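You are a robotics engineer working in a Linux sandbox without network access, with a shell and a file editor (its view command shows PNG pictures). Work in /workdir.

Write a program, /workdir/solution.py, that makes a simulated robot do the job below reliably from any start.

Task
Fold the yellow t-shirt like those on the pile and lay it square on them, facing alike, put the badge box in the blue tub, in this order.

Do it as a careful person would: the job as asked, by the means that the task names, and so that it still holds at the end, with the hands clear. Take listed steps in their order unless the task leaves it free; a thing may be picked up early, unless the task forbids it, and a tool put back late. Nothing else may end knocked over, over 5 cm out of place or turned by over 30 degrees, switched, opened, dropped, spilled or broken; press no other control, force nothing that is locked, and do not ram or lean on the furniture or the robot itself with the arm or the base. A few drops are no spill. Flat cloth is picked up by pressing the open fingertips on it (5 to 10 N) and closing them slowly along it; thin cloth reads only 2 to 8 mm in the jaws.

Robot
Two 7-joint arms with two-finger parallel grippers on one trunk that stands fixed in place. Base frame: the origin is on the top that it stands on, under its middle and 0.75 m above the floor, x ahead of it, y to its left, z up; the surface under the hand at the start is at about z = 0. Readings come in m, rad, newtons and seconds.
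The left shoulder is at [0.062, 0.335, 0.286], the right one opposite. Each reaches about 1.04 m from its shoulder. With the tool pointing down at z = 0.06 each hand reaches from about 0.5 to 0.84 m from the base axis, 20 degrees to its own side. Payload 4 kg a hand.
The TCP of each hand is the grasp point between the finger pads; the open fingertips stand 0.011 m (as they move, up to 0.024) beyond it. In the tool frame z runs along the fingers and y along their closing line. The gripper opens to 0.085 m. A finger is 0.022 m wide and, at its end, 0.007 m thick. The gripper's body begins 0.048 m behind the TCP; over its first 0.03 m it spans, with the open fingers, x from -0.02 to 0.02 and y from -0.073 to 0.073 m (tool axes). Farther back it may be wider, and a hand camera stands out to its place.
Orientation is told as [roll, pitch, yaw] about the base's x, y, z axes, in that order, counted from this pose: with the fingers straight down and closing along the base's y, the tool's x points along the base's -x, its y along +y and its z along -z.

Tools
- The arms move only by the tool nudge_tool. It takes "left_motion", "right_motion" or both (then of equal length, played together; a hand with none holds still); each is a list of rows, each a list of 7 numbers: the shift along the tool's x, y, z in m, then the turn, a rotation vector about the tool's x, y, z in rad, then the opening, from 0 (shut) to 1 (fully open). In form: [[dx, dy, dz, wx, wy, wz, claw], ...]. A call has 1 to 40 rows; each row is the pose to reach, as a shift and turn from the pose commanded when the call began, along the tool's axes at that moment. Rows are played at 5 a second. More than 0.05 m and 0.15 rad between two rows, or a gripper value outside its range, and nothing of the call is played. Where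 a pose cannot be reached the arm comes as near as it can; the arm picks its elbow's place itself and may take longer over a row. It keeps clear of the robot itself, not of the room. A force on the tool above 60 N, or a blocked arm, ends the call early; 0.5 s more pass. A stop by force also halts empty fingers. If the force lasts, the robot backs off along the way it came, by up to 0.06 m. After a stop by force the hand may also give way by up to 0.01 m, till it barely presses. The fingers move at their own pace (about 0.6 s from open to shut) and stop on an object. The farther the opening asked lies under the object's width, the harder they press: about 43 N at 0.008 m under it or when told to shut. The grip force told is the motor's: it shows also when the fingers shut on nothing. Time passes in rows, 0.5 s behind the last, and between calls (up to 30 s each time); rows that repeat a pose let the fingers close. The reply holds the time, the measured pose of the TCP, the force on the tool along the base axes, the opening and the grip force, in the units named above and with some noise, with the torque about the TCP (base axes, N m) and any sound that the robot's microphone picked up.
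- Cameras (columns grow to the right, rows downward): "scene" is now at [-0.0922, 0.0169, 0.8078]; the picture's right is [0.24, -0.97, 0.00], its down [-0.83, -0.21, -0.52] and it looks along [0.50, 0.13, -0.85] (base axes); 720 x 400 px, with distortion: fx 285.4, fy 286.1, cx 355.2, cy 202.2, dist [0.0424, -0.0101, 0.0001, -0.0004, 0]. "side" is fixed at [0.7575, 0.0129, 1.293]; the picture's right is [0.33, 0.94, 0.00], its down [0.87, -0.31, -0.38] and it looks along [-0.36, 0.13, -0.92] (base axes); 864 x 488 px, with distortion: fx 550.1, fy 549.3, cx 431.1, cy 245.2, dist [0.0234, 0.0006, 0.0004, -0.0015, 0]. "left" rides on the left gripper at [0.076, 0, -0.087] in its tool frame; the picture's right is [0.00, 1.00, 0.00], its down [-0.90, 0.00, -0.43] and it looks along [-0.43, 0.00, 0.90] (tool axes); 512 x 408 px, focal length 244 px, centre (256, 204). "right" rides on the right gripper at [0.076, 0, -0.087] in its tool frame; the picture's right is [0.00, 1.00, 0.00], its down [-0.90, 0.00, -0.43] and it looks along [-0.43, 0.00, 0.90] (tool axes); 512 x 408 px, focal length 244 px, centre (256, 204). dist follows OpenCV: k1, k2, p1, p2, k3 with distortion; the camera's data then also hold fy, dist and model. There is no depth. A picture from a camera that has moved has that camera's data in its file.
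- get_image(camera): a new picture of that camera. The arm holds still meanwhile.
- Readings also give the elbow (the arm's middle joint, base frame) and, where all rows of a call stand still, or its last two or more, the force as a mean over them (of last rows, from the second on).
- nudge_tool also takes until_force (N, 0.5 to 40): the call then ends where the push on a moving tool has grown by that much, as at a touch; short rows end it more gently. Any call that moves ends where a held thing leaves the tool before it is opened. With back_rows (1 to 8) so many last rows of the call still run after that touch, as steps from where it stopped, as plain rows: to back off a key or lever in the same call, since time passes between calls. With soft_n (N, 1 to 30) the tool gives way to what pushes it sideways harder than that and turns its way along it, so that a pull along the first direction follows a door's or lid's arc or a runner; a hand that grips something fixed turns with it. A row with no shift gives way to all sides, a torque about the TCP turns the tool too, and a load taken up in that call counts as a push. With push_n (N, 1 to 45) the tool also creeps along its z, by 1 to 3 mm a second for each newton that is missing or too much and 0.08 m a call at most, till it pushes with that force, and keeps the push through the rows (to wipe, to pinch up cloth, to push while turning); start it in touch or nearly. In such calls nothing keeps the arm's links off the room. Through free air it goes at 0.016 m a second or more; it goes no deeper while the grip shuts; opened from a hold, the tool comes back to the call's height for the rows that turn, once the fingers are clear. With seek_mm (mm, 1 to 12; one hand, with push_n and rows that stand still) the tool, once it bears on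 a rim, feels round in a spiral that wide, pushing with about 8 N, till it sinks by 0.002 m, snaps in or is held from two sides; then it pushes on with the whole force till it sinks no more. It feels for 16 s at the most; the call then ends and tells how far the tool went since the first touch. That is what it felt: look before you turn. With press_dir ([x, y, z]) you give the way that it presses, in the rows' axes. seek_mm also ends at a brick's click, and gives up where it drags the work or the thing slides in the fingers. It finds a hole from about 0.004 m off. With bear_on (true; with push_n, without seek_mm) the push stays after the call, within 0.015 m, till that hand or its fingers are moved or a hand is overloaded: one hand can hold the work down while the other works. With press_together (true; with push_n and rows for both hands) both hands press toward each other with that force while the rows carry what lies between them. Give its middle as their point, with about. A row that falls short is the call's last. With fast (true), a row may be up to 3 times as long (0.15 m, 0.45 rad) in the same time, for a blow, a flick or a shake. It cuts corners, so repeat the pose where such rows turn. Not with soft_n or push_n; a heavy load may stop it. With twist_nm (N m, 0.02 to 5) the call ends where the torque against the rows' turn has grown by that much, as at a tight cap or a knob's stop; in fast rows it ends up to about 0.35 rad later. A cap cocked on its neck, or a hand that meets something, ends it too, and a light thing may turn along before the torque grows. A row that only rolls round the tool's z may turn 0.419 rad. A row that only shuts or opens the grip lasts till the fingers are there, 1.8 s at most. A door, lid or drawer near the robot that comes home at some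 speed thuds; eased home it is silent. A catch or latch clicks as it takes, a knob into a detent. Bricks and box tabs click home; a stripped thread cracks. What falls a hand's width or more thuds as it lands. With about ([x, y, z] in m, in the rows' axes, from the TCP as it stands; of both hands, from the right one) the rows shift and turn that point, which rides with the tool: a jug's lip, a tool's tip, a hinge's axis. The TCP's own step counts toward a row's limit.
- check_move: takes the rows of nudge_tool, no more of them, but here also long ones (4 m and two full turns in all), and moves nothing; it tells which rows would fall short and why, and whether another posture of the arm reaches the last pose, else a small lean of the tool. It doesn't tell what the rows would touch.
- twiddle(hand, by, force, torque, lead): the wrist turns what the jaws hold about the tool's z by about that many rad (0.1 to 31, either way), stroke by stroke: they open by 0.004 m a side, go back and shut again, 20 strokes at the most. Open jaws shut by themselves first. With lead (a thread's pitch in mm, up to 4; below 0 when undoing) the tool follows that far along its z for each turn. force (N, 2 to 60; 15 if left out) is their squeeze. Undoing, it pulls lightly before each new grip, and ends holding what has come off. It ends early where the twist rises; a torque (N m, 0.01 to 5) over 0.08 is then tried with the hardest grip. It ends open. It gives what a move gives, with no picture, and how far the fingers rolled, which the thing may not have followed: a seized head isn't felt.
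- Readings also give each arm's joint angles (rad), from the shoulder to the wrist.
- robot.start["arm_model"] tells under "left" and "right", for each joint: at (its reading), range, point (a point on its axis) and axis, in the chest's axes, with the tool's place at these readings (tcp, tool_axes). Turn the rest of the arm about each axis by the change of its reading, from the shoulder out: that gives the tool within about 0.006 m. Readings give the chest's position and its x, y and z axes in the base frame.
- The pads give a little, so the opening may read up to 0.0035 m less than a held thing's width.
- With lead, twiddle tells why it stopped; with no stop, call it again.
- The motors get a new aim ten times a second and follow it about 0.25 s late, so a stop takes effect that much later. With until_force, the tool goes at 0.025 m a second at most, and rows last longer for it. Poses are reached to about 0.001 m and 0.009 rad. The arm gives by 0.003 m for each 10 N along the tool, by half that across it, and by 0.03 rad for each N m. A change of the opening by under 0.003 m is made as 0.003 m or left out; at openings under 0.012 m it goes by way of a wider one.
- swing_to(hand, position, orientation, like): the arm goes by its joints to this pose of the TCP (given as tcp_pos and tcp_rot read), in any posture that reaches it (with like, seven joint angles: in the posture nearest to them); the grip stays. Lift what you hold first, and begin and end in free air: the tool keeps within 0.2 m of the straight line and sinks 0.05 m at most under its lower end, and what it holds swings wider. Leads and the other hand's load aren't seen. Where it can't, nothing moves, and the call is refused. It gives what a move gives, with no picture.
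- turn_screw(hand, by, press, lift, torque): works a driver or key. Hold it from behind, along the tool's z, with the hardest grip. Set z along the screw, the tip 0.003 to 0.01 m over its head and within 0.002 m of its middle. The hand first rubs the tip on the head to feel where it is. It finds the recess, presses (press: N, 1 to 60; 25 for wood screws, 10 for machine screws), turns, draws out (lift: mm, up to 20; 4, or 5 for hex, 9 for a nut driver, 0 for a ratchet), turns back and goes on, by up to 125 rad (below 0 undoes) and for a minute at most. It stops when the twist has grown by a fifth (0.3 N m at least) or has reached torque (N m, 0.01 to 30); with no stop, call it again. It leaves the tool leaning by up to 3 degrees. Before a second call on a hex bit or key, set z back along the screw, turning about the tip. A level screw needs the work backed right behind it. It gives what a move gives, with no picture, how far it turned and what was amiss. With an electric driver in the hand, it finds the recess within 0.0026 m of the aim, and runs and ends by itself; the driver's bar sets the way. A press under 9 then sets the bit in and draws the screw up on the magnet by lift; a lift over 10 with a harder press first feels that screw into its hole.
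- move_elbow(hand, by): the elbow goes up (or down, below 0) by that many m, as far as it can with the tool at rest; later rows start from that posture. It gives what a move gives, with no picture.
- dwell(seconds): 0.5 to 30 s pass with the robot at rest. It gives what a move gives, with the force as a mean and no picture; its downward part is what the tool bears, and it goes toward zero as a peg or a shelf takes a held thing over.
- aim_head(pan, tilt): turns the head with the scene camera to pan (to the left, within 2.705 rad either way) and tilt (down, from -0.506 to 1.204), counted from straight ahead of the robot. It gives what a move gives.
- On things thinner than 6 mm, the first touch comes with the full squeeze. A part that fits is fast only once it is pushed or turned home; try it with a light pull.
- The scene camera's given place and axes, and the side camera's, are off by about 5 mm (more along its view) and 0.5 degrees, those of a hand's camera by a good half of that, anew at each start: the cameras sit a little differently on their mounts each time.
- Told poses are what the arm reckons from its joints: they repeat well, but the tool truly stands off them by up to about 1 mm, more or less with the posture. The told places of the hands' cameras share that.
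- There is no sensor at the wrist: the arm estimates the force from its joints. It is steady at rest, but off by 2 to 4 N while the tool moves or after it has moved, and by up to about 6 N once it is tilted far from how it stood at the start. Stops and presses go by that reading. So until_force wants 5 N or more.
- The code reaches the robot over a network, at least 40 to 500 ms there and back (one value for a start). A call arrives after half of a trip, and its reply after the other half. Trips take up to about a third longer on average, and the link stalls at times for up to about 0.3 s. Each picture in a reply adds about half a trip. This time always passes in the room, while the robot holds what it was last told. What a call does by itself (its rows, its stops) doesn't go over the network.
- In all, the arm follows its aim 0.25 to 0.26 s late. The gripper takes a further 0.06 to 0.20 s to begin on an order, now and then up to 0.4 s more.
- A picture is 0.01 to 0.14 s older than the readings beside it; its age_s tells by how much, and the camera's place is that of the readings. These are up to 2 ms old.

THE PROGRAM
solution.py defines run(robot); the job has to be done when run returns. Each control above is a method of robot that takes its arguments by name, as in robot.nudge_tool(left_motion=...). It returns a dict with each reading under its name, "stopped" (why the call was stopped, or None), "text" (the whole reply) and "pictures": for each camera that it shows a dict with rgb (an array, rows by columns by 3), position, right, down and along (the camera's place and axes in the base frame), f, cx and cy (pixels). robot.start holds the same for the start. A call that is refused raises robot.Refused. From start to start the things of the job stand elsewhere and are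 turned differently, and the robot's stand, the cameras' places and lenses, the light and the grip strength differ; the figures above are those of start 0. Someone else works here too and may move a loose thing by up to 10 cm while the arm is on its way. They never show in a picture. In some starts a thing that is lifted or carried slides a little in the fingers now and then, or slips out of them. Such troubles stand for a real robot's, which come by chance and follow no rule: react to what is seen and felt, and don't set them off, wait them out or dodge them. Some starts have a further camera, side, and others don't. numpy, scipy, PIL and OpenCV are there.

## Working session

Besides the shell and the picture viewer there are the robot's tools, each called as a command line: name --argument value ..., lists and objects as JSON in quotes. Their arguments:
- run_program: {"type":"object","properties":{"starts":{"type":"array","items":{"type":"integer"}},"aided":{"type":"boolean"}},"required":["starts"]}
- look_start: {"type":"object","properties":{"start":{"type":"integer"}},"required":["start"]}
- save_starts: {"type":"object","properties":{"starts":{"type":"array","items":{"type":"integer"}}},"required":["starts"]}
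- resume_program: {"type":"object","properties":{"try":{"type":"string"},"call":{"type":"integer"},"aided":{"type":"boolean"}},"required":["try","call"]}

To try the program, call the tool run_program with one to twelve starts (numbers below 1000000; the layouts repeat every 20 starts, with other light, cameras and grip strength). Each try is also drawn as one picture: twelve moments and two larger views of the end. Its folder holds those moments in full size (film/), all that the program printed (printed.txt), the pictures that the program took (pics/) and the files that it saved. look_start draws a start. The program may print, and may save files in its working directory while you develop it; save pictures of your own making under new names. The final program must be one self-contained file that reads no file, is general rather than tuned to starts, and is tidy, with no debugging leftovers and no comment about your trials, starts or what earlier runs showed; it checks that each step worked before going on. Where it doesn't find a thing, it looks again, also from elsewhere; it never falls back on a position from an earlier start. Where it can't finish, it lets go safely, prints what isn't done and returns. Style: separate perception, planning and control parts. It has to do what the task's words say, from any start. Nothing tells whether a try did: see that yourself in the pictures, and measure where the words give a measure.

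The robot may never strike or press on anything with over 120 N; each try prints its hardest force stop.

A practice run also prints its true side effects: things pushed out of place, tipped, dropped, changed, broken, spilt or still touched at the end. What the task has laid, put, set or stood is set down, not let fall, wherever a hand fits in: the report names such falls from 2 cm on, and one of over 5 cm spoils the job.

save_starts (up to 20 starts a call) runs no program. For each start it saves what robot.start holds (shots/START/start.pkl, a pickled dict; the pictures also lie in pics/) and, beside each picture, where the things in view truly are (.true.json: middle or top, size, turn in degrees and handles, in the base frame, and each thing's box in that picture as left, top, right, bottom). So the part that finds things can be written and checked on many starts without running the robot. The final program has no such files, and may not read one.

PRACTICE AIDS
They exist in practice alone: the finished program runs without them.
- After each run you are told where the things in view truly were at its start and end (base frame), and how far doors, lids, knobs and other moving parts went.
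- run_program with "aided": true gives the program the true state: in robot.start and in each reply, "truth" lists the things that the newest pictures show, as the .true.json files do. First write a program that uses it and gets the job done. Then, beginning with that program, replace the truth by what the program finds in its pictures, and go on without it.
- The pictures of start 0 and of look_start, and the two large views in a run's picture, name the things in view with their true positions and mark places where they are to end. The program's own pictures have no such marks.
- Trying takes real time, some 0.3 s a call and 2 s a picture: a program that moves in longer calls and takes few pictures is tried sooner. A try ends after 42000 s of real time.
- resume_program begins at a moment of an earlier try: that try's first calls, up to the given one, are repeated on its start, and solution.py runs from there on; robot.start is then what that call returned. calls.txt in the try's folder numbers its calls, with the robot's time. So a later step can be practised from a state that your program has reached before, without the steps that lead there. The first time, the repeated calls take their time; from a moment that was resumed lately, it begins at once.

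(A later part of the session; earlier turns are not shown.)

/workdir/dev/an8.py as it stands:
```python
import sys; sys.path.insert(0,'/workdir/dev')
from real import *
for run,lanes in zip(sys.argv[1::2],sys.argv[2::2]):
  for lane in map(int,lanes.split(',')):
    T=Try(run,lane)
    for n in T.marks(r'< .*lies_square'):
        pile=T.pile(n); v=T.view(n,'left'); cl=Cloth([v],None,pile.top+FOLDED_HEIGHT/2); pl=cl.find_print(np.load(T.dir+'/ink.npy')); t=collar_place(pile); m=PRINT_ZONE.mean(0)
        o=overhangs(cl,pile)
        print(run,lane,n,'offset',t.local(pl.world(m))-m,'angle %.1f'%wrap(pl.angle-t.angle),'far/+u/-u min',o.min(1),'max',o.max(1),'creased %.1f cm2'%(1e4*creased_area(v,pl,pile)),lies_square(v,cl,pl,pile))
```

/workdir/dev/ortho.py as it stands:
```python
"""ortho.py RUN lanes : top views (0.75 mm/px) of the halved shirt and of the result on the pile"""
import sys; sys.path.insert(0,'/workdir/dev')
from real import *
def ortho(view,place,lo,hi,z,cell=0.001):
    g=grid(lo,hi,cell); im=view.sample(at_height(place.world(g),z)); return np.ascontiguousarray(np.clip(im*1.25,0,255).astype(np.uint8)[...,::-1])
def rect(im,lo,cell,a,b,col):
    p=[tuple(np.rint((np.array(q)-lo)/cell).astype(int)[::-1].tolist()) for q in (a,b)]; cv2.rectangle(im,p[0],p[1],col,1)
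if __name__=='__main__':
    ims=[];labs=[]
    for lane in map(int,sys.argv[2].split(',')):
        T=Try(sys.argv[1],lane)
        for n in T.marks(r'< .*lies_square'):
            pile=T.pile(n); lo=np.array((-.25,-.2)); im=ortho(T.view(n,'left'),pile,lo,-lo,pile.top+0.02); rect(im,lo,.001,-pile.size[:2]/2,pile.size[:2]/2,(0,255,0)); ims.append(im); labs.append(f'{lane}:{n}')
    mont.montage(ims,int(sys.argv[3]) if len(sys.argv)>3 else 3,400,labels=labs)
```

View /workdir/sim/v.png

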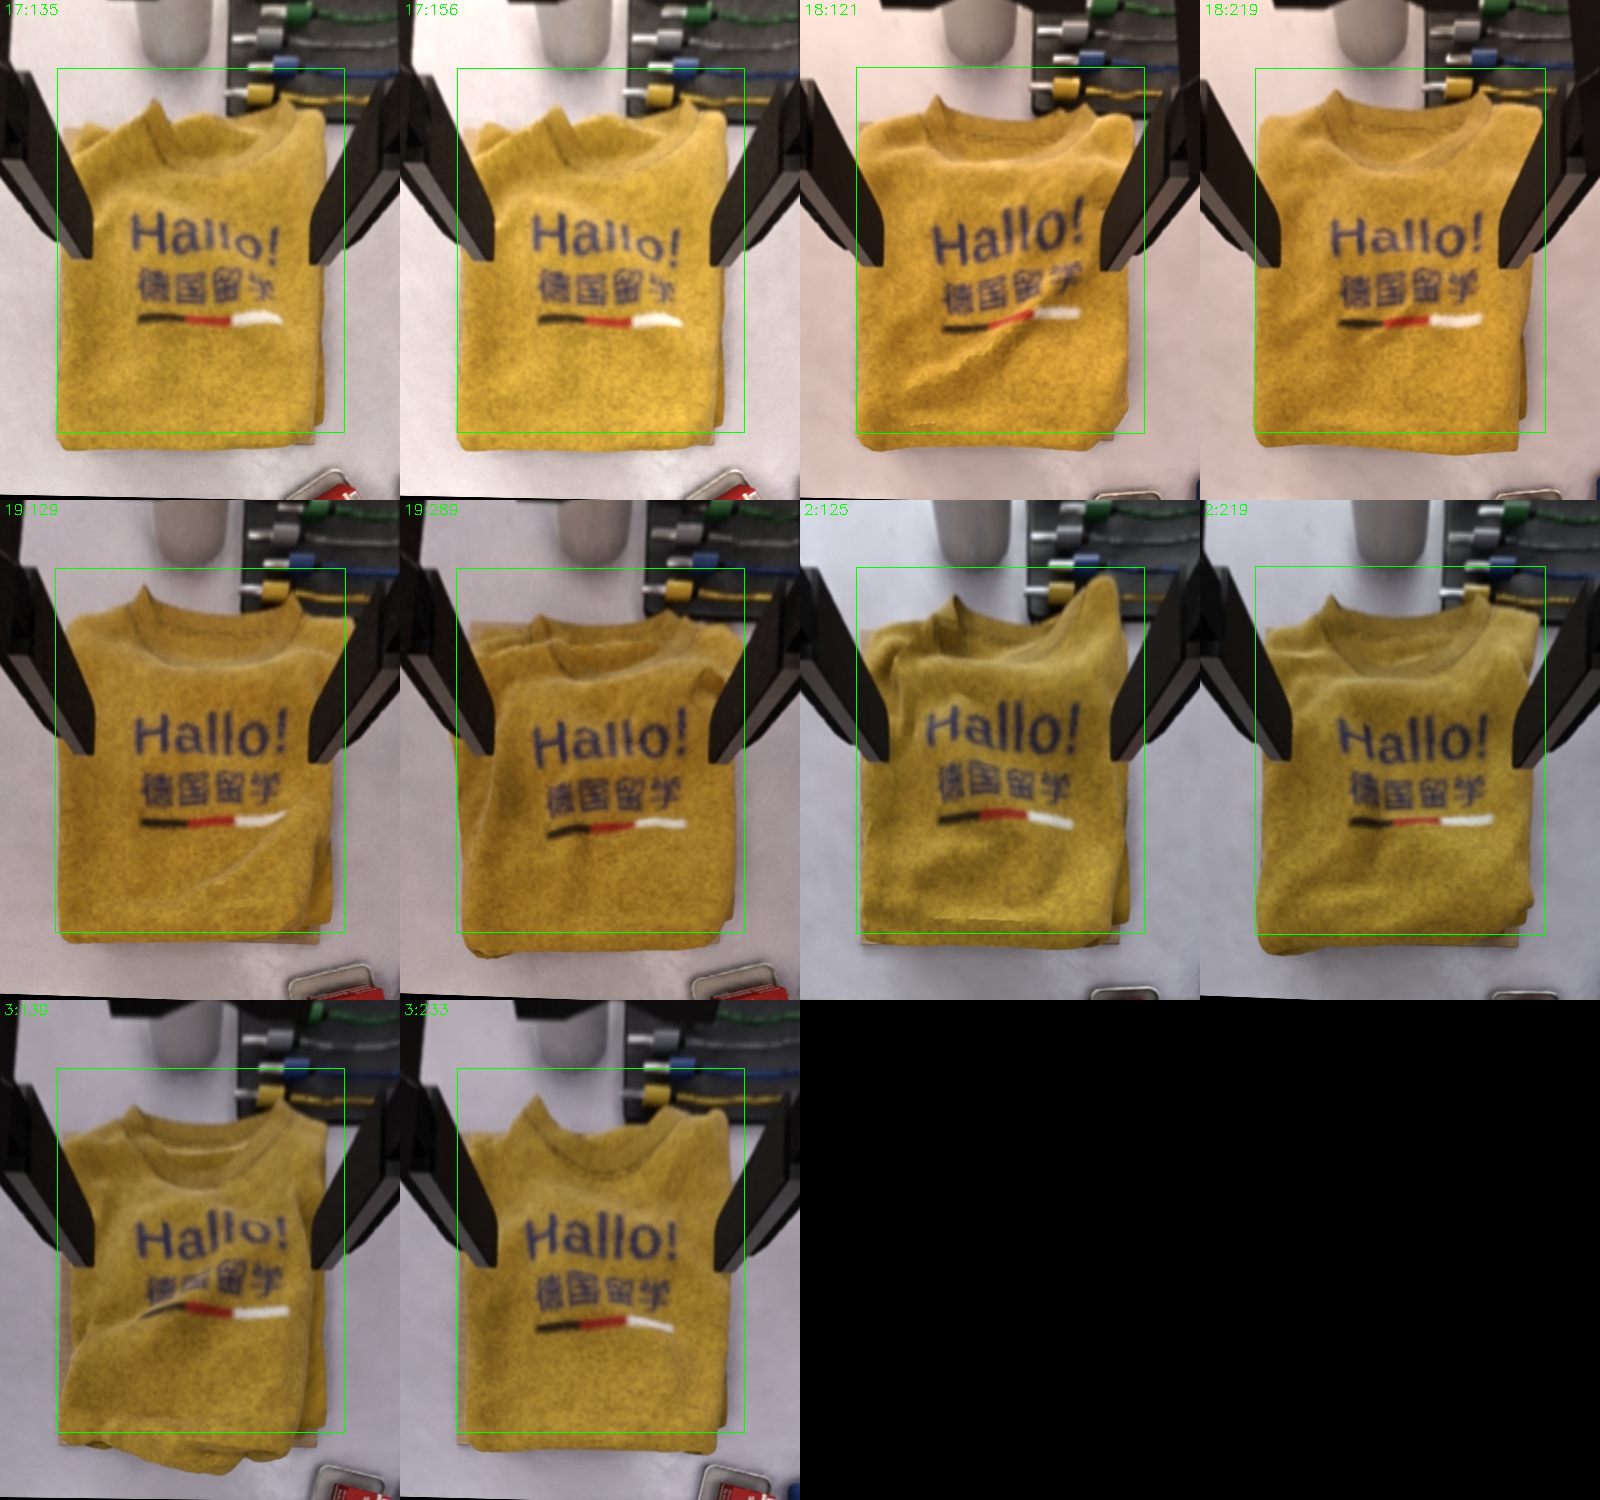

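```bash
cd /workdir && sed -i "s/T.marks(r'< .\*lies_square')/(T.marks(r'SQUARE \\\\[') or T.marks(r'< .*lies_square'))/" dev/ortho.py dev/an8.py dev/hm.py && grep -n "marks" dev/ortho.py dev/an8.py dev/hm.py; python3 dev/ortho.py 013 17,18,19,2,3 4; cat dev/an1.py; python3 dev/an1.py 013 17,18,19,2,3
```

```text
dev/ortho.py:12:        for n in (T.marks(r'SQUARE \[') or T.marks(r'< .*lies_square')):
dev/an8.py:6:    for n in (T.marks(r'SQUARE \[') or T.marks(r'< .*lies_square')):
dev/hm.py:20:        for n in (T.marks(r'SQUARE \[') or T.marks(r'< .*lies_square')):
import sys; sys.path.insert(0,'/workdir/dev')
from real import *
run=sys.argv[1]
for lane in map(int,sys.argv[2].split(',')):
    T=Try(run,lane); 
    for n0,n1 in zip(T.marks(r'> .*lay_on_pile'),T.marks(r'< .*lay_on_pile')):
        nh=max(m for m in T.marks(r'< .*is_halved') if m<=n0); cl=Cloth([T.view(nh,'right')],T.pile(nh)); pl=cl.find_print(np.load(T.dir+'/ink.npy'))
        t=T.truth(nh); print('==',lane,'place',pl.origin,round(pl.angle,1))
        print('  halved: corners',pl.local(np.array(t['own_corners'])).tolist().__repr__()[:0],np.round(pl.local(np.array(t['own_corners'])),3).tolist(),'neck',pl.local(np.array(t['neck'])))
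        for d in T.calls:
            if n0<d['n']<=n1 and d['name']=='nudge_tool':
                n=d['n']; r=d['r']; print('  ',n,'w',r['left_width'],r['right_width'],'g',r['left_grip_force'],r['right_grip_force'],*( [pl.local(T.tip(n,h)) for h in HANDS] if 'push_n' in d['kw'] else []), r['stopped'] or '')
        pile=T.pile(n1); cp=collar_place(pile)
        for n in [k for k,(c,f) in T.files.items() if n0<k<=n1+1 and c=='side']:
            t=T.truth(n); c=np.array(t['own_corners']+[t['neck']]); print('  ',n,np.round(np.c_[cp.local(c),c[:,2]],3).tolist(),'hands',*[np.r_[cp.local(T.tip(n,h)),T.tip(n,h)[2]] for h in HANDS])
== 17 place [ 0.47  -0.201] -2.4
  halved: corners  [[0.247, 0.117], [-0.21, 0.086], [-0.251, 0.16], [0.261, 0.161]] neck [-0.001  0.014]
   115 w 0.0691 0.0701 g 0.5 0.7 
   116 w 0.0065 0.0087 g 19.1 17.5 [0.15 0.37] [0.148 0.147] 
   119 w 0.0065 0.0077 g 17.6 13.2 
   122 w 0.0059 0.0077 g 17.3 13.6 
   126 w 0.0412 0.0428 g 0.1 0.2 
   120 [[0.081, 0.128, 0.494], [0.097, 0.096, 0.21], [0.078, 0.148, 0.099], [0.115, 0.182, 0.409], [0.056, 0.053, 0.436]] hands [0.089 0.374 0.572] [0.085 0.154 0.57 ]
   125 [[0.045, 0.105, 0.052], [0.008, 0.105, 0.051], [0.08, 0.155, 0.046], [-0.053, 0.163, 0.054], [-0.011, 0.029, 0.05]] hands [0.111 0.369 0.065] [0.113 0.144 0.058]
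   127 [[0.044, 0.105, 0.052], [0.008, 0.105, 0.05], [0.08, 0.155, 0.046], [-0.054, 0.164, 0.054], [-0.012, 0.03, 0.05]] hands [0.173 0.368 0.155] [0.174 0.144 0.147]
== 18 place [ 0.485 -0.209] -0.6
  halved: corners  [[0.223, 0.104], [-0.262, 0.102], [-0.266, 0.166], [0.261, 0.16]] neck [-0.     0.015]
   101 w 0.0698 0.0698 g 0.0 0.7 
   102 w 0.0074 0.009 g 12.2 11.9 [0.15  0.365] [0.148 0.14 ] 
   105 w 0.0066 0.0074 g 9.4 8.4 
   108 w 0.0066 0.0074 g 9.4 8.5 
   112 w 0.0417 0.0429 g 0.0 0.2 
   106 [[0.088, 0.117, 0.521], [0.071, 0.115, 0.191], [0.046, 0.138, 0.106], [0.109, 0.162, 0.412], [0.098, 0.055, 0.444]] hands [0.087 0.37  0.577] [0.084 0.148 0.577]
   111 [[0.071, 0.092, 0.055], [-0.004, 0.113, 0.058], [0.047, 0.133, 0.046], [-0.047, 0.159, 0.063], [-0.016, 0.033, 0.047]] hands [0.113 0.367 0.066] [0.113 0.138 0.067]
   113 [[0.07, 0.091, 0.055], [-0.004, 0.113, 0.058], [0.047, 0.133, 0.046], [-0.048, 0.159, 0.063], [-0.017, 0.033, 0.047]] hands [0.175 0.367 0.157] [0.176 0.138 0.157]
== 18 place [ 0.475 -0.202] 0.6
  halved: corners  [[0.225, 0.081], [-0.241, 0.106], [-0.252, 0.169], [0.242, 0.172]] neck [0.    0.009]
   199 w 0.0706 0.0694 g 0.7 1.0 
   200 w 0.0086 0.0086 g 10.4 10.6 [0.148 0.362] [0.15  0.134] 
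   203 w 0.007 0.0074 g 6.8 7.0 
   206 w 0.007 0.0074 g 7.0 7.6 
   210 w 0.0421 0.0429 g 0.0 0.0 
   204 [[0.094, 0.099, 0.512], [0.083, 0.109, 0.188], [0.042, 0.147, 0.103], [0.097, 0.166, 0.407], [0.081, 0.035, 0.444]] hands [0.087 0.369 0.578] [0.082 0.14  0.574]
   209 [[0.067, 0.077, 0.055], [-0.009, 0.106, 0.052], [0.048, 0.145, 0.046], [-0.047, 0.152, 0.054], [-0.014, 0.02, 0.047]] hands [0.114 0.363 0.066] [0.113 0.132 0.067]
   211 [[0.067, 0.077, 0.055], [-0.009, 0.106, 0.051], [0.048, 0.145, 0.046], [-0.048, 0.152, 0.054], [-0.014, 0.02, 0.047]] hands [0.177 0.363 0.157] [0.176 0.132 0.157]
== 19 place [ 0.479 -0.201] -0.7
  halved: corners  [[0.226, 0.114], [-0.22, 0.094], [-0.247, 0.172], [0.261, 0.187]] neck [-0.001  0.014]
   109 w 0.0704 0.0704 g 1.5 0.7 
   110 w 0.0071 0.0071 g 15.7 20.0 [0.149 0.363] [0.149 0.136] 
   113 w 0.0068 0.0068 g 14.7 17.5 
   116 w 0.0068 0.0068 g 14.4 17.7 
   120 w 0.0415 0.0418 g 0.1 0.1 
   114 [[0.077, 0.126, 0.507], [0.079, 0.107, 0.202], [0.029, 0.156, 0.1], [0.096, 0.171, 0.409], [0.067, 0.045, 0.438]] hands [0.087 0.368 0.576] [0.08  0.142 0.573]
   119 [[0.054, 0.101, 0.055], [-0.027, 0.106, 0.052], [0.035, 0.15, 0.046], [-0.045, 0.157, 0.057], [-0.017, 0.029, 0.047]] hands [0.115 0.362 0.065] [0.115 0.133 0.065]
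   121 [[0.053, 0.101, 0.056], [-0.028, 0.107, 0.051], [0.035, 0.15, 0.046], [-0.046, 0.157, 0.056], [-0.017, 0.029, 0.047]] hands [0.178 0.361 0.155] [0.178 0.132 0.156]
== 19 place [ 0.474 -0.21 ] -2.4
  halved: corners  [[0.237, 0.134], [-0.209, 0.081], [-0.242, 0.173], [0.267, 0.136]] neck [0.002 0.023]
   269 w 0.0704 0.0701 g 1.1 0.2 
   270 w 0.0068 0.0071 g 17.5 19.3 [0.148 0.368] [0.147 0.152] 
   273 w 0.0065 0.0071 g 16.7 18.2 
   276 w 0.0065 0.0071 g 16.7 18.0 
   280 w 0.0415 0.0418 g 0.0 0.0 
   274 [[0.087, 0.141, 0.488], [0.06, 0.097, 0.23], [0.064, 0.169, 0.112], [0.118, 0.191, 0.43], [0.086, 0.086, 0.438]] hands [0.081 0.378 0.573] [0.084 0.163 0.575]
   279 [[0.038, 0.123, 0.054], [-0.048, 0.096, 0.049], [0.054, 0.159, 0.052], [-0.026, 0.176, 0.064], [-0.01, 0.054, 0.047]] hands [0.111 0.37  0.065] [0.113 0.155 0.065]
   281 [[0.037, 0.123, 0.054], [-0.048, 0.096, 0.049], [0.054, 0.159, 0.052], [-0.027, 0.176, 0.064], [-0.012, 0.053, 0.047]] hands [0.174 0.371 0.155] [0.176 0.156 0.155]
== 2 place [ 0.464 -0.201] -2.0
  halved: corners  [[0.242, 0.111], [-0.201, 0.102], [-0.224, 0.162], [0.246, 0.176]] neck [0.    0.011]
   105 w 0.0704 0.0708 g 0.8 1.4 
   106 w 0.0069 0.0085 g 9.2 9.9 [0.146 0.362] [0.15  0.135] 
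   109 w 0.0064 0.0076 g 7.3 5.3 
   112 w 0.0064 0.0076 g 8.1 5.4 
   116 w 0.0412 0.0423 g 0.1 0.0 
   110 [[0.089, 0.123, 0.488], [0.094, 0.114, 0.206], [0.018, 0.167, 0.109], [0.114, 0.166, 0.402], [0.113, 0.077, 0.423]] hands [0.088 0.369 0.575] [0.083 0.14  0.571]
   115 [[0.04, 0.107, 0.062], [0.012, 0.11, 0.049], [0.018, 0.158, 0.046], [-0.05, 0.145, 0.066], [-0.031, 0.038, 0.047]] hands [0.112 0.36  0.06 ] [0.113 0.135 0.067]
   117 [[0.038, 0.107, 0.062], [0.011, 0.111, 0.049], [0.018, 0.158, 0.046], [-0.051, 0.145, 0.066], [-0.032, 0.038, 0.047]] hands [0.175 0.36  0.15 ] [0.176 0.134 0.157]
== 2 place [ 0.474 -0.22 ] -1.1
  halved: corners  [[0.252, 0.165], [-0.218, 0.113], [-0.25, 0.19], [0.271, 0.17]] neck [0.008 0.024]
   199 w 0.0708 0.0704 g 1.7 0.1 
   200 w 0.0085 0.006 g 15.3 30.3 [0.148 0.358] [0.15  0.128] 
   203 w 0.0076 0.006 g 12.4 29.8 
   206 w 0.0076 0.006 g 12.1 30.1 
   210 w 0.0423 0.0412 g 0.0 0.0 
   204 [[0.082, 0.152, 0.492], [0.103, 0.094, 0.226], [0.084, 0.146, 0.109], [0.091, 0.19, 0.413], [0.077, 0.066, 0.442]] hands [0.089 0.365 0.577] [0.084 0.134 0.574]
   209 [[0.034, 0.124, 0.054], [-0.03, 0.097, 0.05], [0.077, 0.14, 0.046], [-0.045, 0.174, 0.061], [-0.007, 0.029, 0.047]] hands [0.112 0.359 0.066] [0.112 0.125 0.066]
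   211 [[0.033, 0.124, 0.054], [-0.031, 0.098, 0.05], [0.077, 0.14, 0.046], [-0.045, 0.174, 0.06], [-0.007, 0.029, 0.047]] hands [0.176 0.359 0.157] [0.175 0.125 0.157]
== 3 place [ 0.488 -0.221] 2.0
  halved: corners  [[0.249, 0.127], [-0.212, 0.106], [-0.258, 0.188], [0.214, 0.131]] neck [-0.002  0.026]
   119 w 0.0708 0.0704 g 0.8 1.4 
   120 w 0.008 0.0064 g 13.2 11.6 [0.149 0.353] [0.149 0.119] 
   123 w 0.0072 0.0048 g 10.6 35.8 
   126 w 0.0072 0.0048 g 10.6 36.3 
   130 w 0.0424 0.0396 g 0.0 0.2 
   124 [[0.1, 0.139, 0.497], [0.175, 0.189, 0.244], [0.07, 0.161, 0.099], [0.114, 0.168, 0.408], [0.072, 0.039, 0.45]] hands [0.087 0.362 0.573] [0.091 0.124 0.573]
   129 [[0.032, 0.127, 0.057], [0.053, 0.184, 0.057], [0.078, 0.158, 0.047], [-0.054, 0.153, 0.063], [-0.006, 0.031, 0.047]] hands [0.109 0.352 0.059] [0.11  0.117 0.066]
   131 [[0.031, 0.127, 0.057], [0.052, 0.184, 0.057], [0.078, 0.158, 0.047], [-0.055, 0.153, 0.063], [-0.007, 0.031, 0.047]] hands [0.173 0.352 0.149] [0.173 0.117 0.156]
== 3 place [ 0.478 -0.206] -0.9
  halved: corners  [[0.257, 0.111], [-0.228, 0.07], [-0.25, 0.168], [0.265, 0.148]] neck [0.    0.019]
   213 w 0.07 0.0708 g 0.7 0.7 
   214 w 0.0064 0.0068 g 16.9 16.5 [0.149 0.365] [0.148 0.139] 
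   217 w 0.0064 0.0064 g 15.8 14.0 
   220 w 0.006 0.0064 g 15.5 14.8 
   224 w 0.0412 0.0416 g 0.1 0.0 
   218 [[0.098, 0.115, 0.489], [0.076, 0.101, 0.206], [0.033, 0.161, 0.109], [0.134, 0.172, 0.402], [0.115, 0.064, 0.439]] hands [0.087 0.373 0.573] [0.086 0.147 0.573]
   223 [[0.037, 0.096, 0.049], [-0.002, 0.099, 0.048], [0.037, 0.158, 0.046], [-0.054, 0.151, 0.06], [-0.021, 0.087, 0.048]] hands [0.109 0.365 0.066] [0.111 0.138 0.065]
   225 [[0.036, 0.097, 0.05], [-0.002, 0.1, 0.048], [0.037, 0.158, 0.046], [-0.055, 0.151, 0.061], [-0.022, 0.087, 0.048]] hands [0.172 0.366 0.156] [0.175 0.14  0.156]
```

View /workdir/sim/v.png

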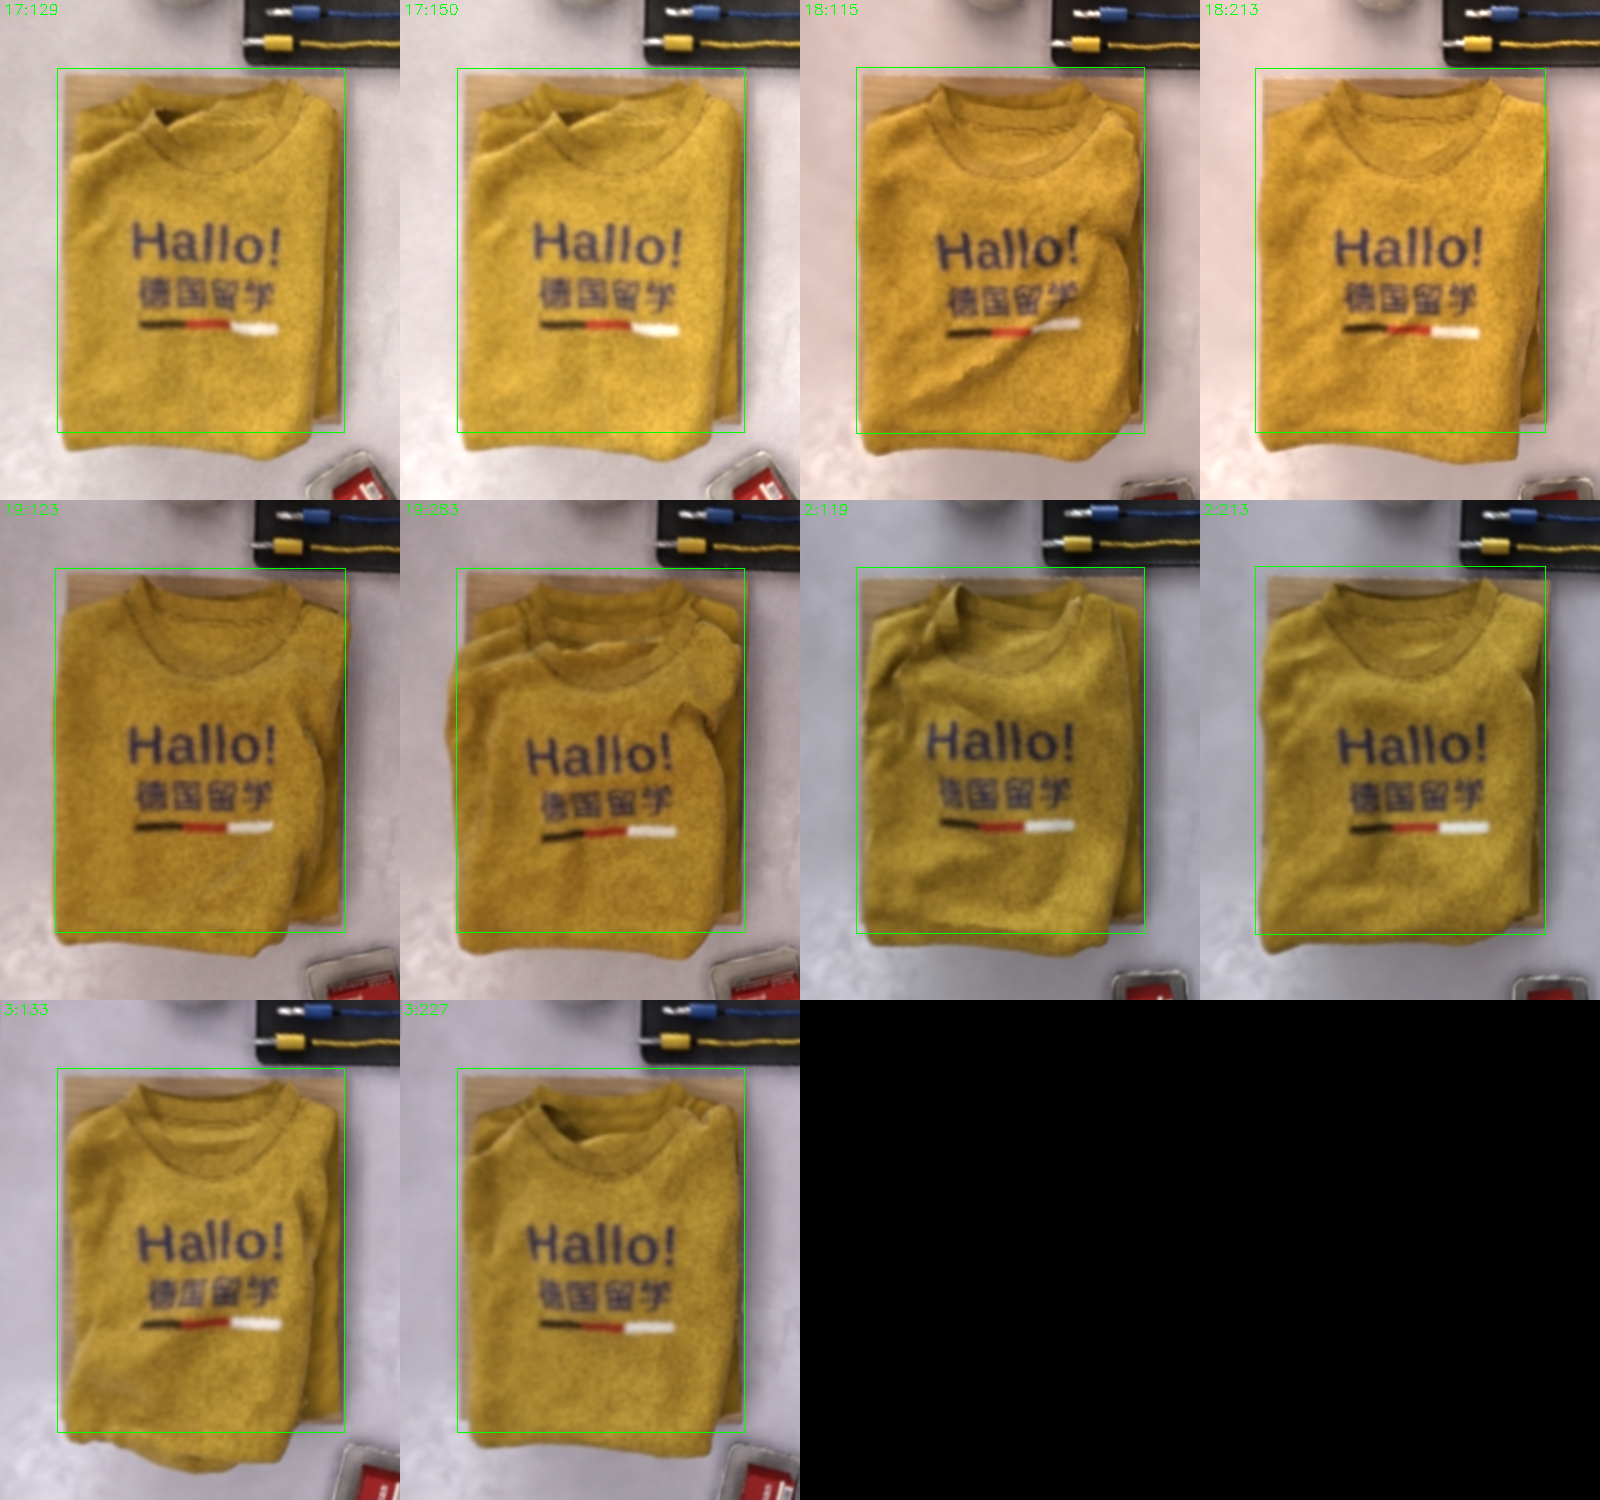

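```bash
cd /workdir && cat dev/an5.py; cat dev/pick.py; cat dev/hm.py; python3 dev/an5.py 013 17,18,19,2,3; cp sim/v.png sim/v1.png; python3 dev/hm.py 013 17,18,19,2,3
```

```text
import sys; sys.path.insert(0,'/workdir/dev')
from real import *
ims=[];labs=[]
run=sys.argv[1]
for lane in map(int,sys.argv[2].split(',')):
    T=Try(run,lane)
    for n0 in T.marks(r'> .*lay_on_pile'):
        pile=T.pile(n0); cp=collar_place(pile)
        for cam in ('side','scene'):
            n=min(k for k,(c,f) in T.files.items() if k>n0 and c==cam); v=T.view(n); im=cv2.imread(T.files[n][1])
            box=np.array([[*cp.world((u,w)),z] for u in(-.02,.2) for w in (-0.02,.38) for z in (.08,.6)]); p=v.project(box); c=(p.min(0)+p.max(0))/2; r=np.ptp(p,axis=0).max()/2
            k=220/r; M=np.array([[k,0,220-k*c[0]],[0,k,220-k*c[1]]]); im=cv2.warpAffine(im,M,(440,440),flags=cv2.INTER_CUBIC); im=np.uint8(np.clip((im/255.)**1.2*380,0,255))
            t=T.truth(n)
            for i,q in enumerate(t['own_corners']+[t['neck']]):
                x,y=M@np.r_[v.project(np.array(q)),1]; cv2.putText(im,'0123N'[i],(int(x)-4,int(y)+4),0,.5,(255,0,0),2)
            ims.append(im); labs.append(f'{lane}:{n}')
mont.montage(ims,4,440,labels=labs)
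"""pick.py RUN COLS W 'spec' ... ; spec = KEY[+k]:camera[:x0,y0,x1,y1]  -> k-th picture of that camera after the log line matching KEY"""
import sys,re,glob,cv2,numpy as np
sys.path.insert(0,'/workdir/sim'); import mont
run,cols,w=sys.argv[1],int(sys.argv[2]),int(sys.argv[3]); ims=[];labels=[]
lanes=None
if '@' in run: run,l=run.split('@'); lanes=[int(x) for x in l.split(',')]
dirs=sorted(glob.glob(f'/workdir/runs/{run}_*start*'),key=lambda d:int(re.findall(r'start(\d+)',d)[-1]))
for d in dirs:
    lane=int(re.findall(r'start(\d+)',d)[-1])
    if lanes and lane not in lanes: continue
    L=open(d+'/log.txt').read().split('\n')
    for spec in sys.argv[4:]:
        p=spec.split(':'); m=re.match(r'(.*?)(?:#(\d+))?([+-]\d+)?$',p[0]); key,occ,k=m[1],int(m[2] or 0),int(m[3] or 0)
        hit=[l for l in L if re.search(key,l) and re.search(r'\[(\d+)\]',l)]
        im=None
        if len(hit)>occ:
            n=int(re.search(r'\[(\d+)\]',hit[occ])[1]); fs=sorted(glob.glob(f'{d}/pics/*_{p[1]}.png')); ns=[0]+[int(re.search(r'\[(\d+)\]',l)[1]) for l in L if 'get_image' in l and p[1] in l]
            i=sum(x<=n for x in ns)+k
            if 0<=i<len(fs):
                im=cv2.imread(fs[i]); lab=f'{lane}:{ns[i]}'
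                if len(p)>2: x0,y0,x1,y1=map(int,p[2].split(',')); im=im[y0:y1,x0:x1]
        if im is not None: ims.append(im); labels.append(lab)
        elif len(sys.argv)>5: ims.append(np.zeros((10,20,3),np.uint8)); labels.append(str(lane))
mont.montage(ims,cols,w,labels=labels)
import sys; sys.path.insert(0,'/workdir/dev')
from real import *
def sweep(views,pile,zs,cell=0.002,sig=3.0):
    g=pile.world(grid((-.23,-.19),(.23,.19),cell)); vol=[]
    grey=[np.log(v.rgb[...,:2].mean(-1)+10) for v in views]
    for z in zs:
        P=at_height(g,z); ims=[];ok=[]
        for v,gr in zip(views,grey):
            a=v.sample(P,gr); a=cv2.GaussianBlur(a,(0,0),.7)-cv2.GaussianBlur(a,(0,0),2.5); a/=np.sqrt(cv2.GaussianBlur(a*a,(0,0),sig))+1e-3; ims.append(a); ok.append(cv2.GaussianBlur(np.float32(v.sees(P)),(0,0),sig)>.9)
        s=0;c=0
        for i in range(len(views)):
            for j in range(i):
                m=ok[i]&ok[j]; s=s+m*cv2.GaussianBlur(ims[i]*ims[j],(0,0),sig); c=c+m
        vol.append(s/np.maximum(c,1))
    vol=ndimage.gaussian_filter(np.array(vol),(1,1.5,1.5)); return zs[vol.argmax(0)],vol.max(0)
if __name__=='__main__':
    ims=[];labs=[]
    for lane in map(int,sys.argv[2].split(',')):
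        T=Try(sys.argv[1],lane)
        for n in (T.marks(r'SQUARE \[') or T.marks(r'< .*lies_square')):
            pile=T.pile(n); ns=[k for k,(c,f) in sorted(T.files.items()) if c=='left' and k>=n][:3]
            h,q=sweep([T.view(k) for k in ns],pile,np.arange(-0.005,0.125,0.001))
            im=cv2.applyColorMap(np.uint8(np.clip((h-0.035)/0.07,0,1)*255),cv2.COLORMAP_TURBO); im[q<0.25]=0
            im=cv2.resize(im,None,fx=2,fy=2,interpolation=0); ims.append(im); labs.append(f'{lane}')
            print(lane); print(np.round((h[25:-20:15,22:-20:12]-pile.top)*1e3).astype(int))
    mont.montage(ims,5,380,labels=labs)
17
[[-38 -36  -7  39  43  49 -28  22 -11 -48 -30 -18 -48]
 [ 11  -1  81  69  59   2  12   9   5 -35  -1 -25 -48]
 [  1  10  12 -20  34  33  34  30  12 -11  14 -15 -48]
 [  2  22  33  55  19  15  17  19  45  25 -19 -32 -48]
 [-48   1  38  21  19  20  21  22  25  27 -48 -48 -48]
 [-48  -6  18  -1  27  31  25  21  20  22 -23 -48 -48]
 [-25 -17  36  24  29  26  32  30  23  17 -22 -46 -33]
 [-41 -10  19  22  31  25  27  36  31  22 -34   2 -25]
 [ 23  25  19 -10  32  29  25  27  37   8  26  10 -27]
 [ 21  25  19  20  30  28  29  24  34  37  31  14 -25]
 [ 18  26  22  22  25  24  27  25  28  39  40  22 -23]
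 [ 24  29  24  24  21  18  24  29  30  37  46  23 -22]
 [ 43  29  19  19  20  18  23  33  42  53  75 -48 -46]]
17
[[-38  -8  21 -26  52  77  62  34  -8 -42 -20 -38 -48]
 [-29  -4  79  80  -9   0  11   8   2 -37  -1 -23 -48]
 [  4 -14  10  13  35  31  37   9  13  12  15 -25 -48]
 [  1  19  31  53  21  14  15  17  20  24 -17 -38 -48]
 [-48  -4  37  20  19  19  21  21  24  26   7 -48 -48]
 [-48 -22  15   3  26  30  23  20  19  21 -24 -48 -48]
 [-31 -17  30  22  29  25  31  28  22  16 -42 -48 -32]
 [  8 -12  17  19  30  25  26  35  30  21 -42   1 -24]
 [ 19  25  19  20  31  28  25  27  35  28  24  11 -26]
 [ 23  62  19  18  28  28  28  23  33  36  30  13 -24]
 [ 16  68  21  21  24  23  27  24  25  37  39  21 -23]
 [ 21  27  24  24  20  18  22  28  29  36  45  23 -22]
 [ 46  28  19  18  20  17  21  31  41  52  74  38 -42]]
18
[[-36  -8  -6  -5  47 -26 -28 -27  24 -46 -45 -43 -49]
 [  6  -4  -2   5   6   4   3   2   0 -43 -21 -49 -49]
 [  7  55  11   6  80   8  10   9  13  16  -5 -41 -49]
 [ 13  57  25  49  20  70  14  15   6  15  16 -30 -49]
 [ 15  11  40  31  34  37  41  45  54 -49 -22 -49 -49]
 [ 13  23  25  31  71  39  38  74  54 -43 -38 -49 -49]
 [ 15  14  27  31  26 -49 -24 -14  34  30 -49 -45 -31]
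 [ 15  14  39  28  22  25  33  40  74 -47 -18 -40 -13]
 [ 10  59  55  39  17  22  29  40  67 -19  17  -3 -10]
 [ 17  57  42  32  26  25  37  42  77   7 -21  80  -4]
 [ 29  61 -33  34  36  38  25 -24  63   4  23  14 -13]
 [ 49  27  36  31  19  24 -22  -9  16 -39  52  30 -11]
 [ 14  25  19  30  27  24  -9  80  42  56  60  13 -36]]
18
[[-34  -3 -30   0 -23 -27 -30 -30 -26 -24 -46 -34 -49]
 [  4  10   5   9   4   6  12   3 -37 -23 -19 -49 -49]
 [  7  55  15   8  80  10  75 -14  12 -44 -33 -36 -49]
 [ 11  23  23  54  16  61  70  20  28  35  -7 -49 -49]
 [ 13  47  28   9  23  17  30  31  62  57 -49 -49 -49]
 [ 14  58  27  80  23  18  29  63   6 -36 -46 -49 -49]
 [  9  52  19  33  35  34 -27 -27  -2  17 -43 -49 -47]
 [ 10  50  33  28 -44  29  35  41  80  34 -40  -8 -16]
 [  6  57  32  36  25  25  30  36   7   8 -41  30 -16]
 [ -3  58  35  29  26  26  27  -7  36 -40   5 -30 -32]
 [ 73  65  31  24  15  12 -18 -12  60   3  35  12 -28]
 [ 23  62  76  10  13 -42  17  80 -15  73  25  19 -31]
 [ 20  31  22  20  21  20  25  68   4  43 -40  20  17]]
19
[[-14  46  30  -2   4  28 -37  21 -26 -27 -25 -21 -48]
 [  1   6   8   9   7   6   6   2   4 -25 -16 -30 -48]
 [  8  16  11  13  81   9  75   8   8 -11   3 -44 -48]
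 [ 15  59  20  25  22  69  68  30  -8  23 -44 -48 -48]
 [ 19  63  14  22  34  29 -33  40  39 -21  -9 -48 -48]
 [ 21  68  25  27  27  36  31  70  69  41 -42 -48 -48]
 [ 21  65  29  31  35  36 -37 -35  35 -32 -43 -37 -44]
 [ 22  18  51  37  30  31  33  33  34  26  -6 -37 -45]
 [ 29  69  27   3  26  25  28  33  32  -4  -4  32   0]
 [ 12  78  26  29  26  24  26 -44  32 -48  74   4  -5]
 [ 27  28  23  36  25  24  25  29  55  43  53  13 -40]
 [ 29  66  24  24  30 -11  46  47  63  71  77  42   2]
 [ 25  26  22  16  33  42  42  52  52  34  81   1 -30]]
19
[[-12 -38  81 -36 -28 -41 -33 -30 -38 -36 -48 -44 -48]
 [ -4 -11 -10  39  -1   0   0  -8 -33 -28 -38 -48 -48]
 [ -4   0   8  64   6  68  71 -22 -48 -11   6 -23 -48]
 [ 14  11  17  30  32  81 -31  21  14  -9 -23 -31 -48]
 [ 27  37  19  19  30  30 -10  21  46 -48 -30 -48 -48]
 [ 28  26  25  34 -26  61  35 -10  81  -8 -35 -48 -48]
 [ 31  73  43  38  38  42  44 -12  46  13 -44 -34 -48]
 [ 26  66  38  37  29  43  41 -45  40  25 -13 -16 -16]
 [ 28  68  40  57  37  35  33  28  32   2 -18  31   8]
 [ 23  66  34  35  26  29  27  29  36  34 -21  32  11]
 [ 19  66  32  36  28 -11  25  25  46  49  51  37   9]
 [ 22  71  29  31  26  19  22  29  42  50  56  34   6]
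 [ 20  22  19  19  21  20  19  28  68  54  70  47 -28]]
2
[[-36 -34  -2 -29  57 -37 -24 -30 -37 -25 -45 -20 -49]
 [  9   0   2   6  14   4   5   5   5 -33 -17 -38 -49]
 [ -3  19  16  28  27   4   4   8  13  22  10 -32 -49]
 [  0 -14  28  27  24  17  53  34  29  31  10 -41 -49]
 [ -4  33  63  32  77  47  49  38  11  43 -30 -49 -49]
 [-34  17  24  31  34  35  38  41  44  42 -34 -49 -49]
 [-11  32  33  32  40  39  32  29  30  31 -32 -40 -29]
 [  1  13  33  24  35  42  36  30  25  23 -49  -4 -17]
 [  9  62  23  20  26  37  42  35  29 -10  22   8 -19]
 [ 12  35  22  23  28  33  37  39  31  21  19  17 -19]
 [ 12  32  29  30  27  27  29  34  34  26  30  16 -40]
 [ 20  41  31  25  22  23  26  33  36  35  38  15 -49]
 [  6  30  21  24  28  31  35  60  40  43  27  23 -43]]
2
[[-34 -35   0  -5  54 -44 -40   3 -46 -27 -29 -33 -49]
 [ -4  -1   4   8   2  14  20   3   2 -44  -4 -37 -49]
 [ -7  17  -1   6  76  73   5   8   9  13  16 -49 -49]
 [-49  25  24  14   9  66  11  34  24  24  23 -43 -49]
 [ 12  13  30  24  26  24  25  25  53  30 -23 -49 -49]
 [  6  50  60  65  28  26  30 -26  32  31 -22 -49 -49]
 [ -1  39  23  30  32  21  20  21  24  23 -19 -49 -43]
 [  2  13  23  23  32  30  22  23  22  23 -15 -20 -11]
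 [  9  25  20  23  31  28  23  24  24  27  33  16  -8]
 [ 11  29  24  24  31  29  31  34  36  34  37  37 -15]
 [ 15  31  30  28  26  22  27  36  42  45  78  75   8]
 [ 18  36  32  28  26  29  30  35  44  47  46  42  -6]
 [ 14  32  28  27  25  28  30  32  52 -30   9 -22 -44]]
3
[[-34 -31  72  -7   8 -27 -30  27  -7 -24 -23 -37 -48]
 [  8  -2  10   4   6  13   5   5   0 -48  -1 -48 -48]
 [  9  19  14   6  76  76   2   4   7 -40  -7 -48 -48]
 [ 10  18  13   5   3   4   5   8  16  21 -46 -48 -48]
 [-42   7  -7  10  13  27  11  16  20  22 -29 -48 -48]
 [  0  23   6  26  23  22  27  29  71 -48 -36 -48 -48]
 [-15  35  -1  24  25  22  24  35  39  33 -48 -48 -48]
 [  5  43  17  24  23  25  28  42  37  30 -35 -45 -48]
 [  7  51  23  21  33  43  46  37  34  37  34  13 -11]
 [ 13  52  80  38  42  49  37  35  75  41  81  13  -9]
 [ 15  31  37  42  42  34  32  37  43  44  33 -48 -10]
 [ 19  25  21  24  29  31  31  37  46  46  31  10 -16]
 [ 58  28  18  34  40  45  55  52  53  48  53 -20 -46]]
3
[[-35 -33 -22 -26  47  24  61 -24 -42 -25 -22 -45 -48]
 [  7  -6  -6  29  16  -7 -18  64 -13 -25 -28 -34 -48]
 [  8   8  17  38  30  17  53  54 -23 -16  13 -41 -48]
 [-48  26  46  23  26  22  27  25  30  34 -20 -48 -48]
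 [ 19  11  11  21  81  22  21  21  21  23 -27 -39 -48]
 [-30  -3  24  22  29  33  32  30  27  24 -14 -48 -48]
 [-25 -10  33  14  29  34  28  30  30  27 -17 -48 -27]
 [  8  12  17  16  25  34  29  24  20  20  -7  -6  -9]
 [ 13  60  16  11  17  27  32  31  23  17  18  20  -4]
 [ 11  54  14  12  14  18  21 -48  30  -6  16  17   0]
 [ 13  52  16  11  10  13  15  23  29  32  25  12  -4]
 [ 12  22  19  15  14  17  18  25  34  38  35  21 -15]
 [  3  39  17  18  22  25  68  31  38  44  44  35  49]]
```

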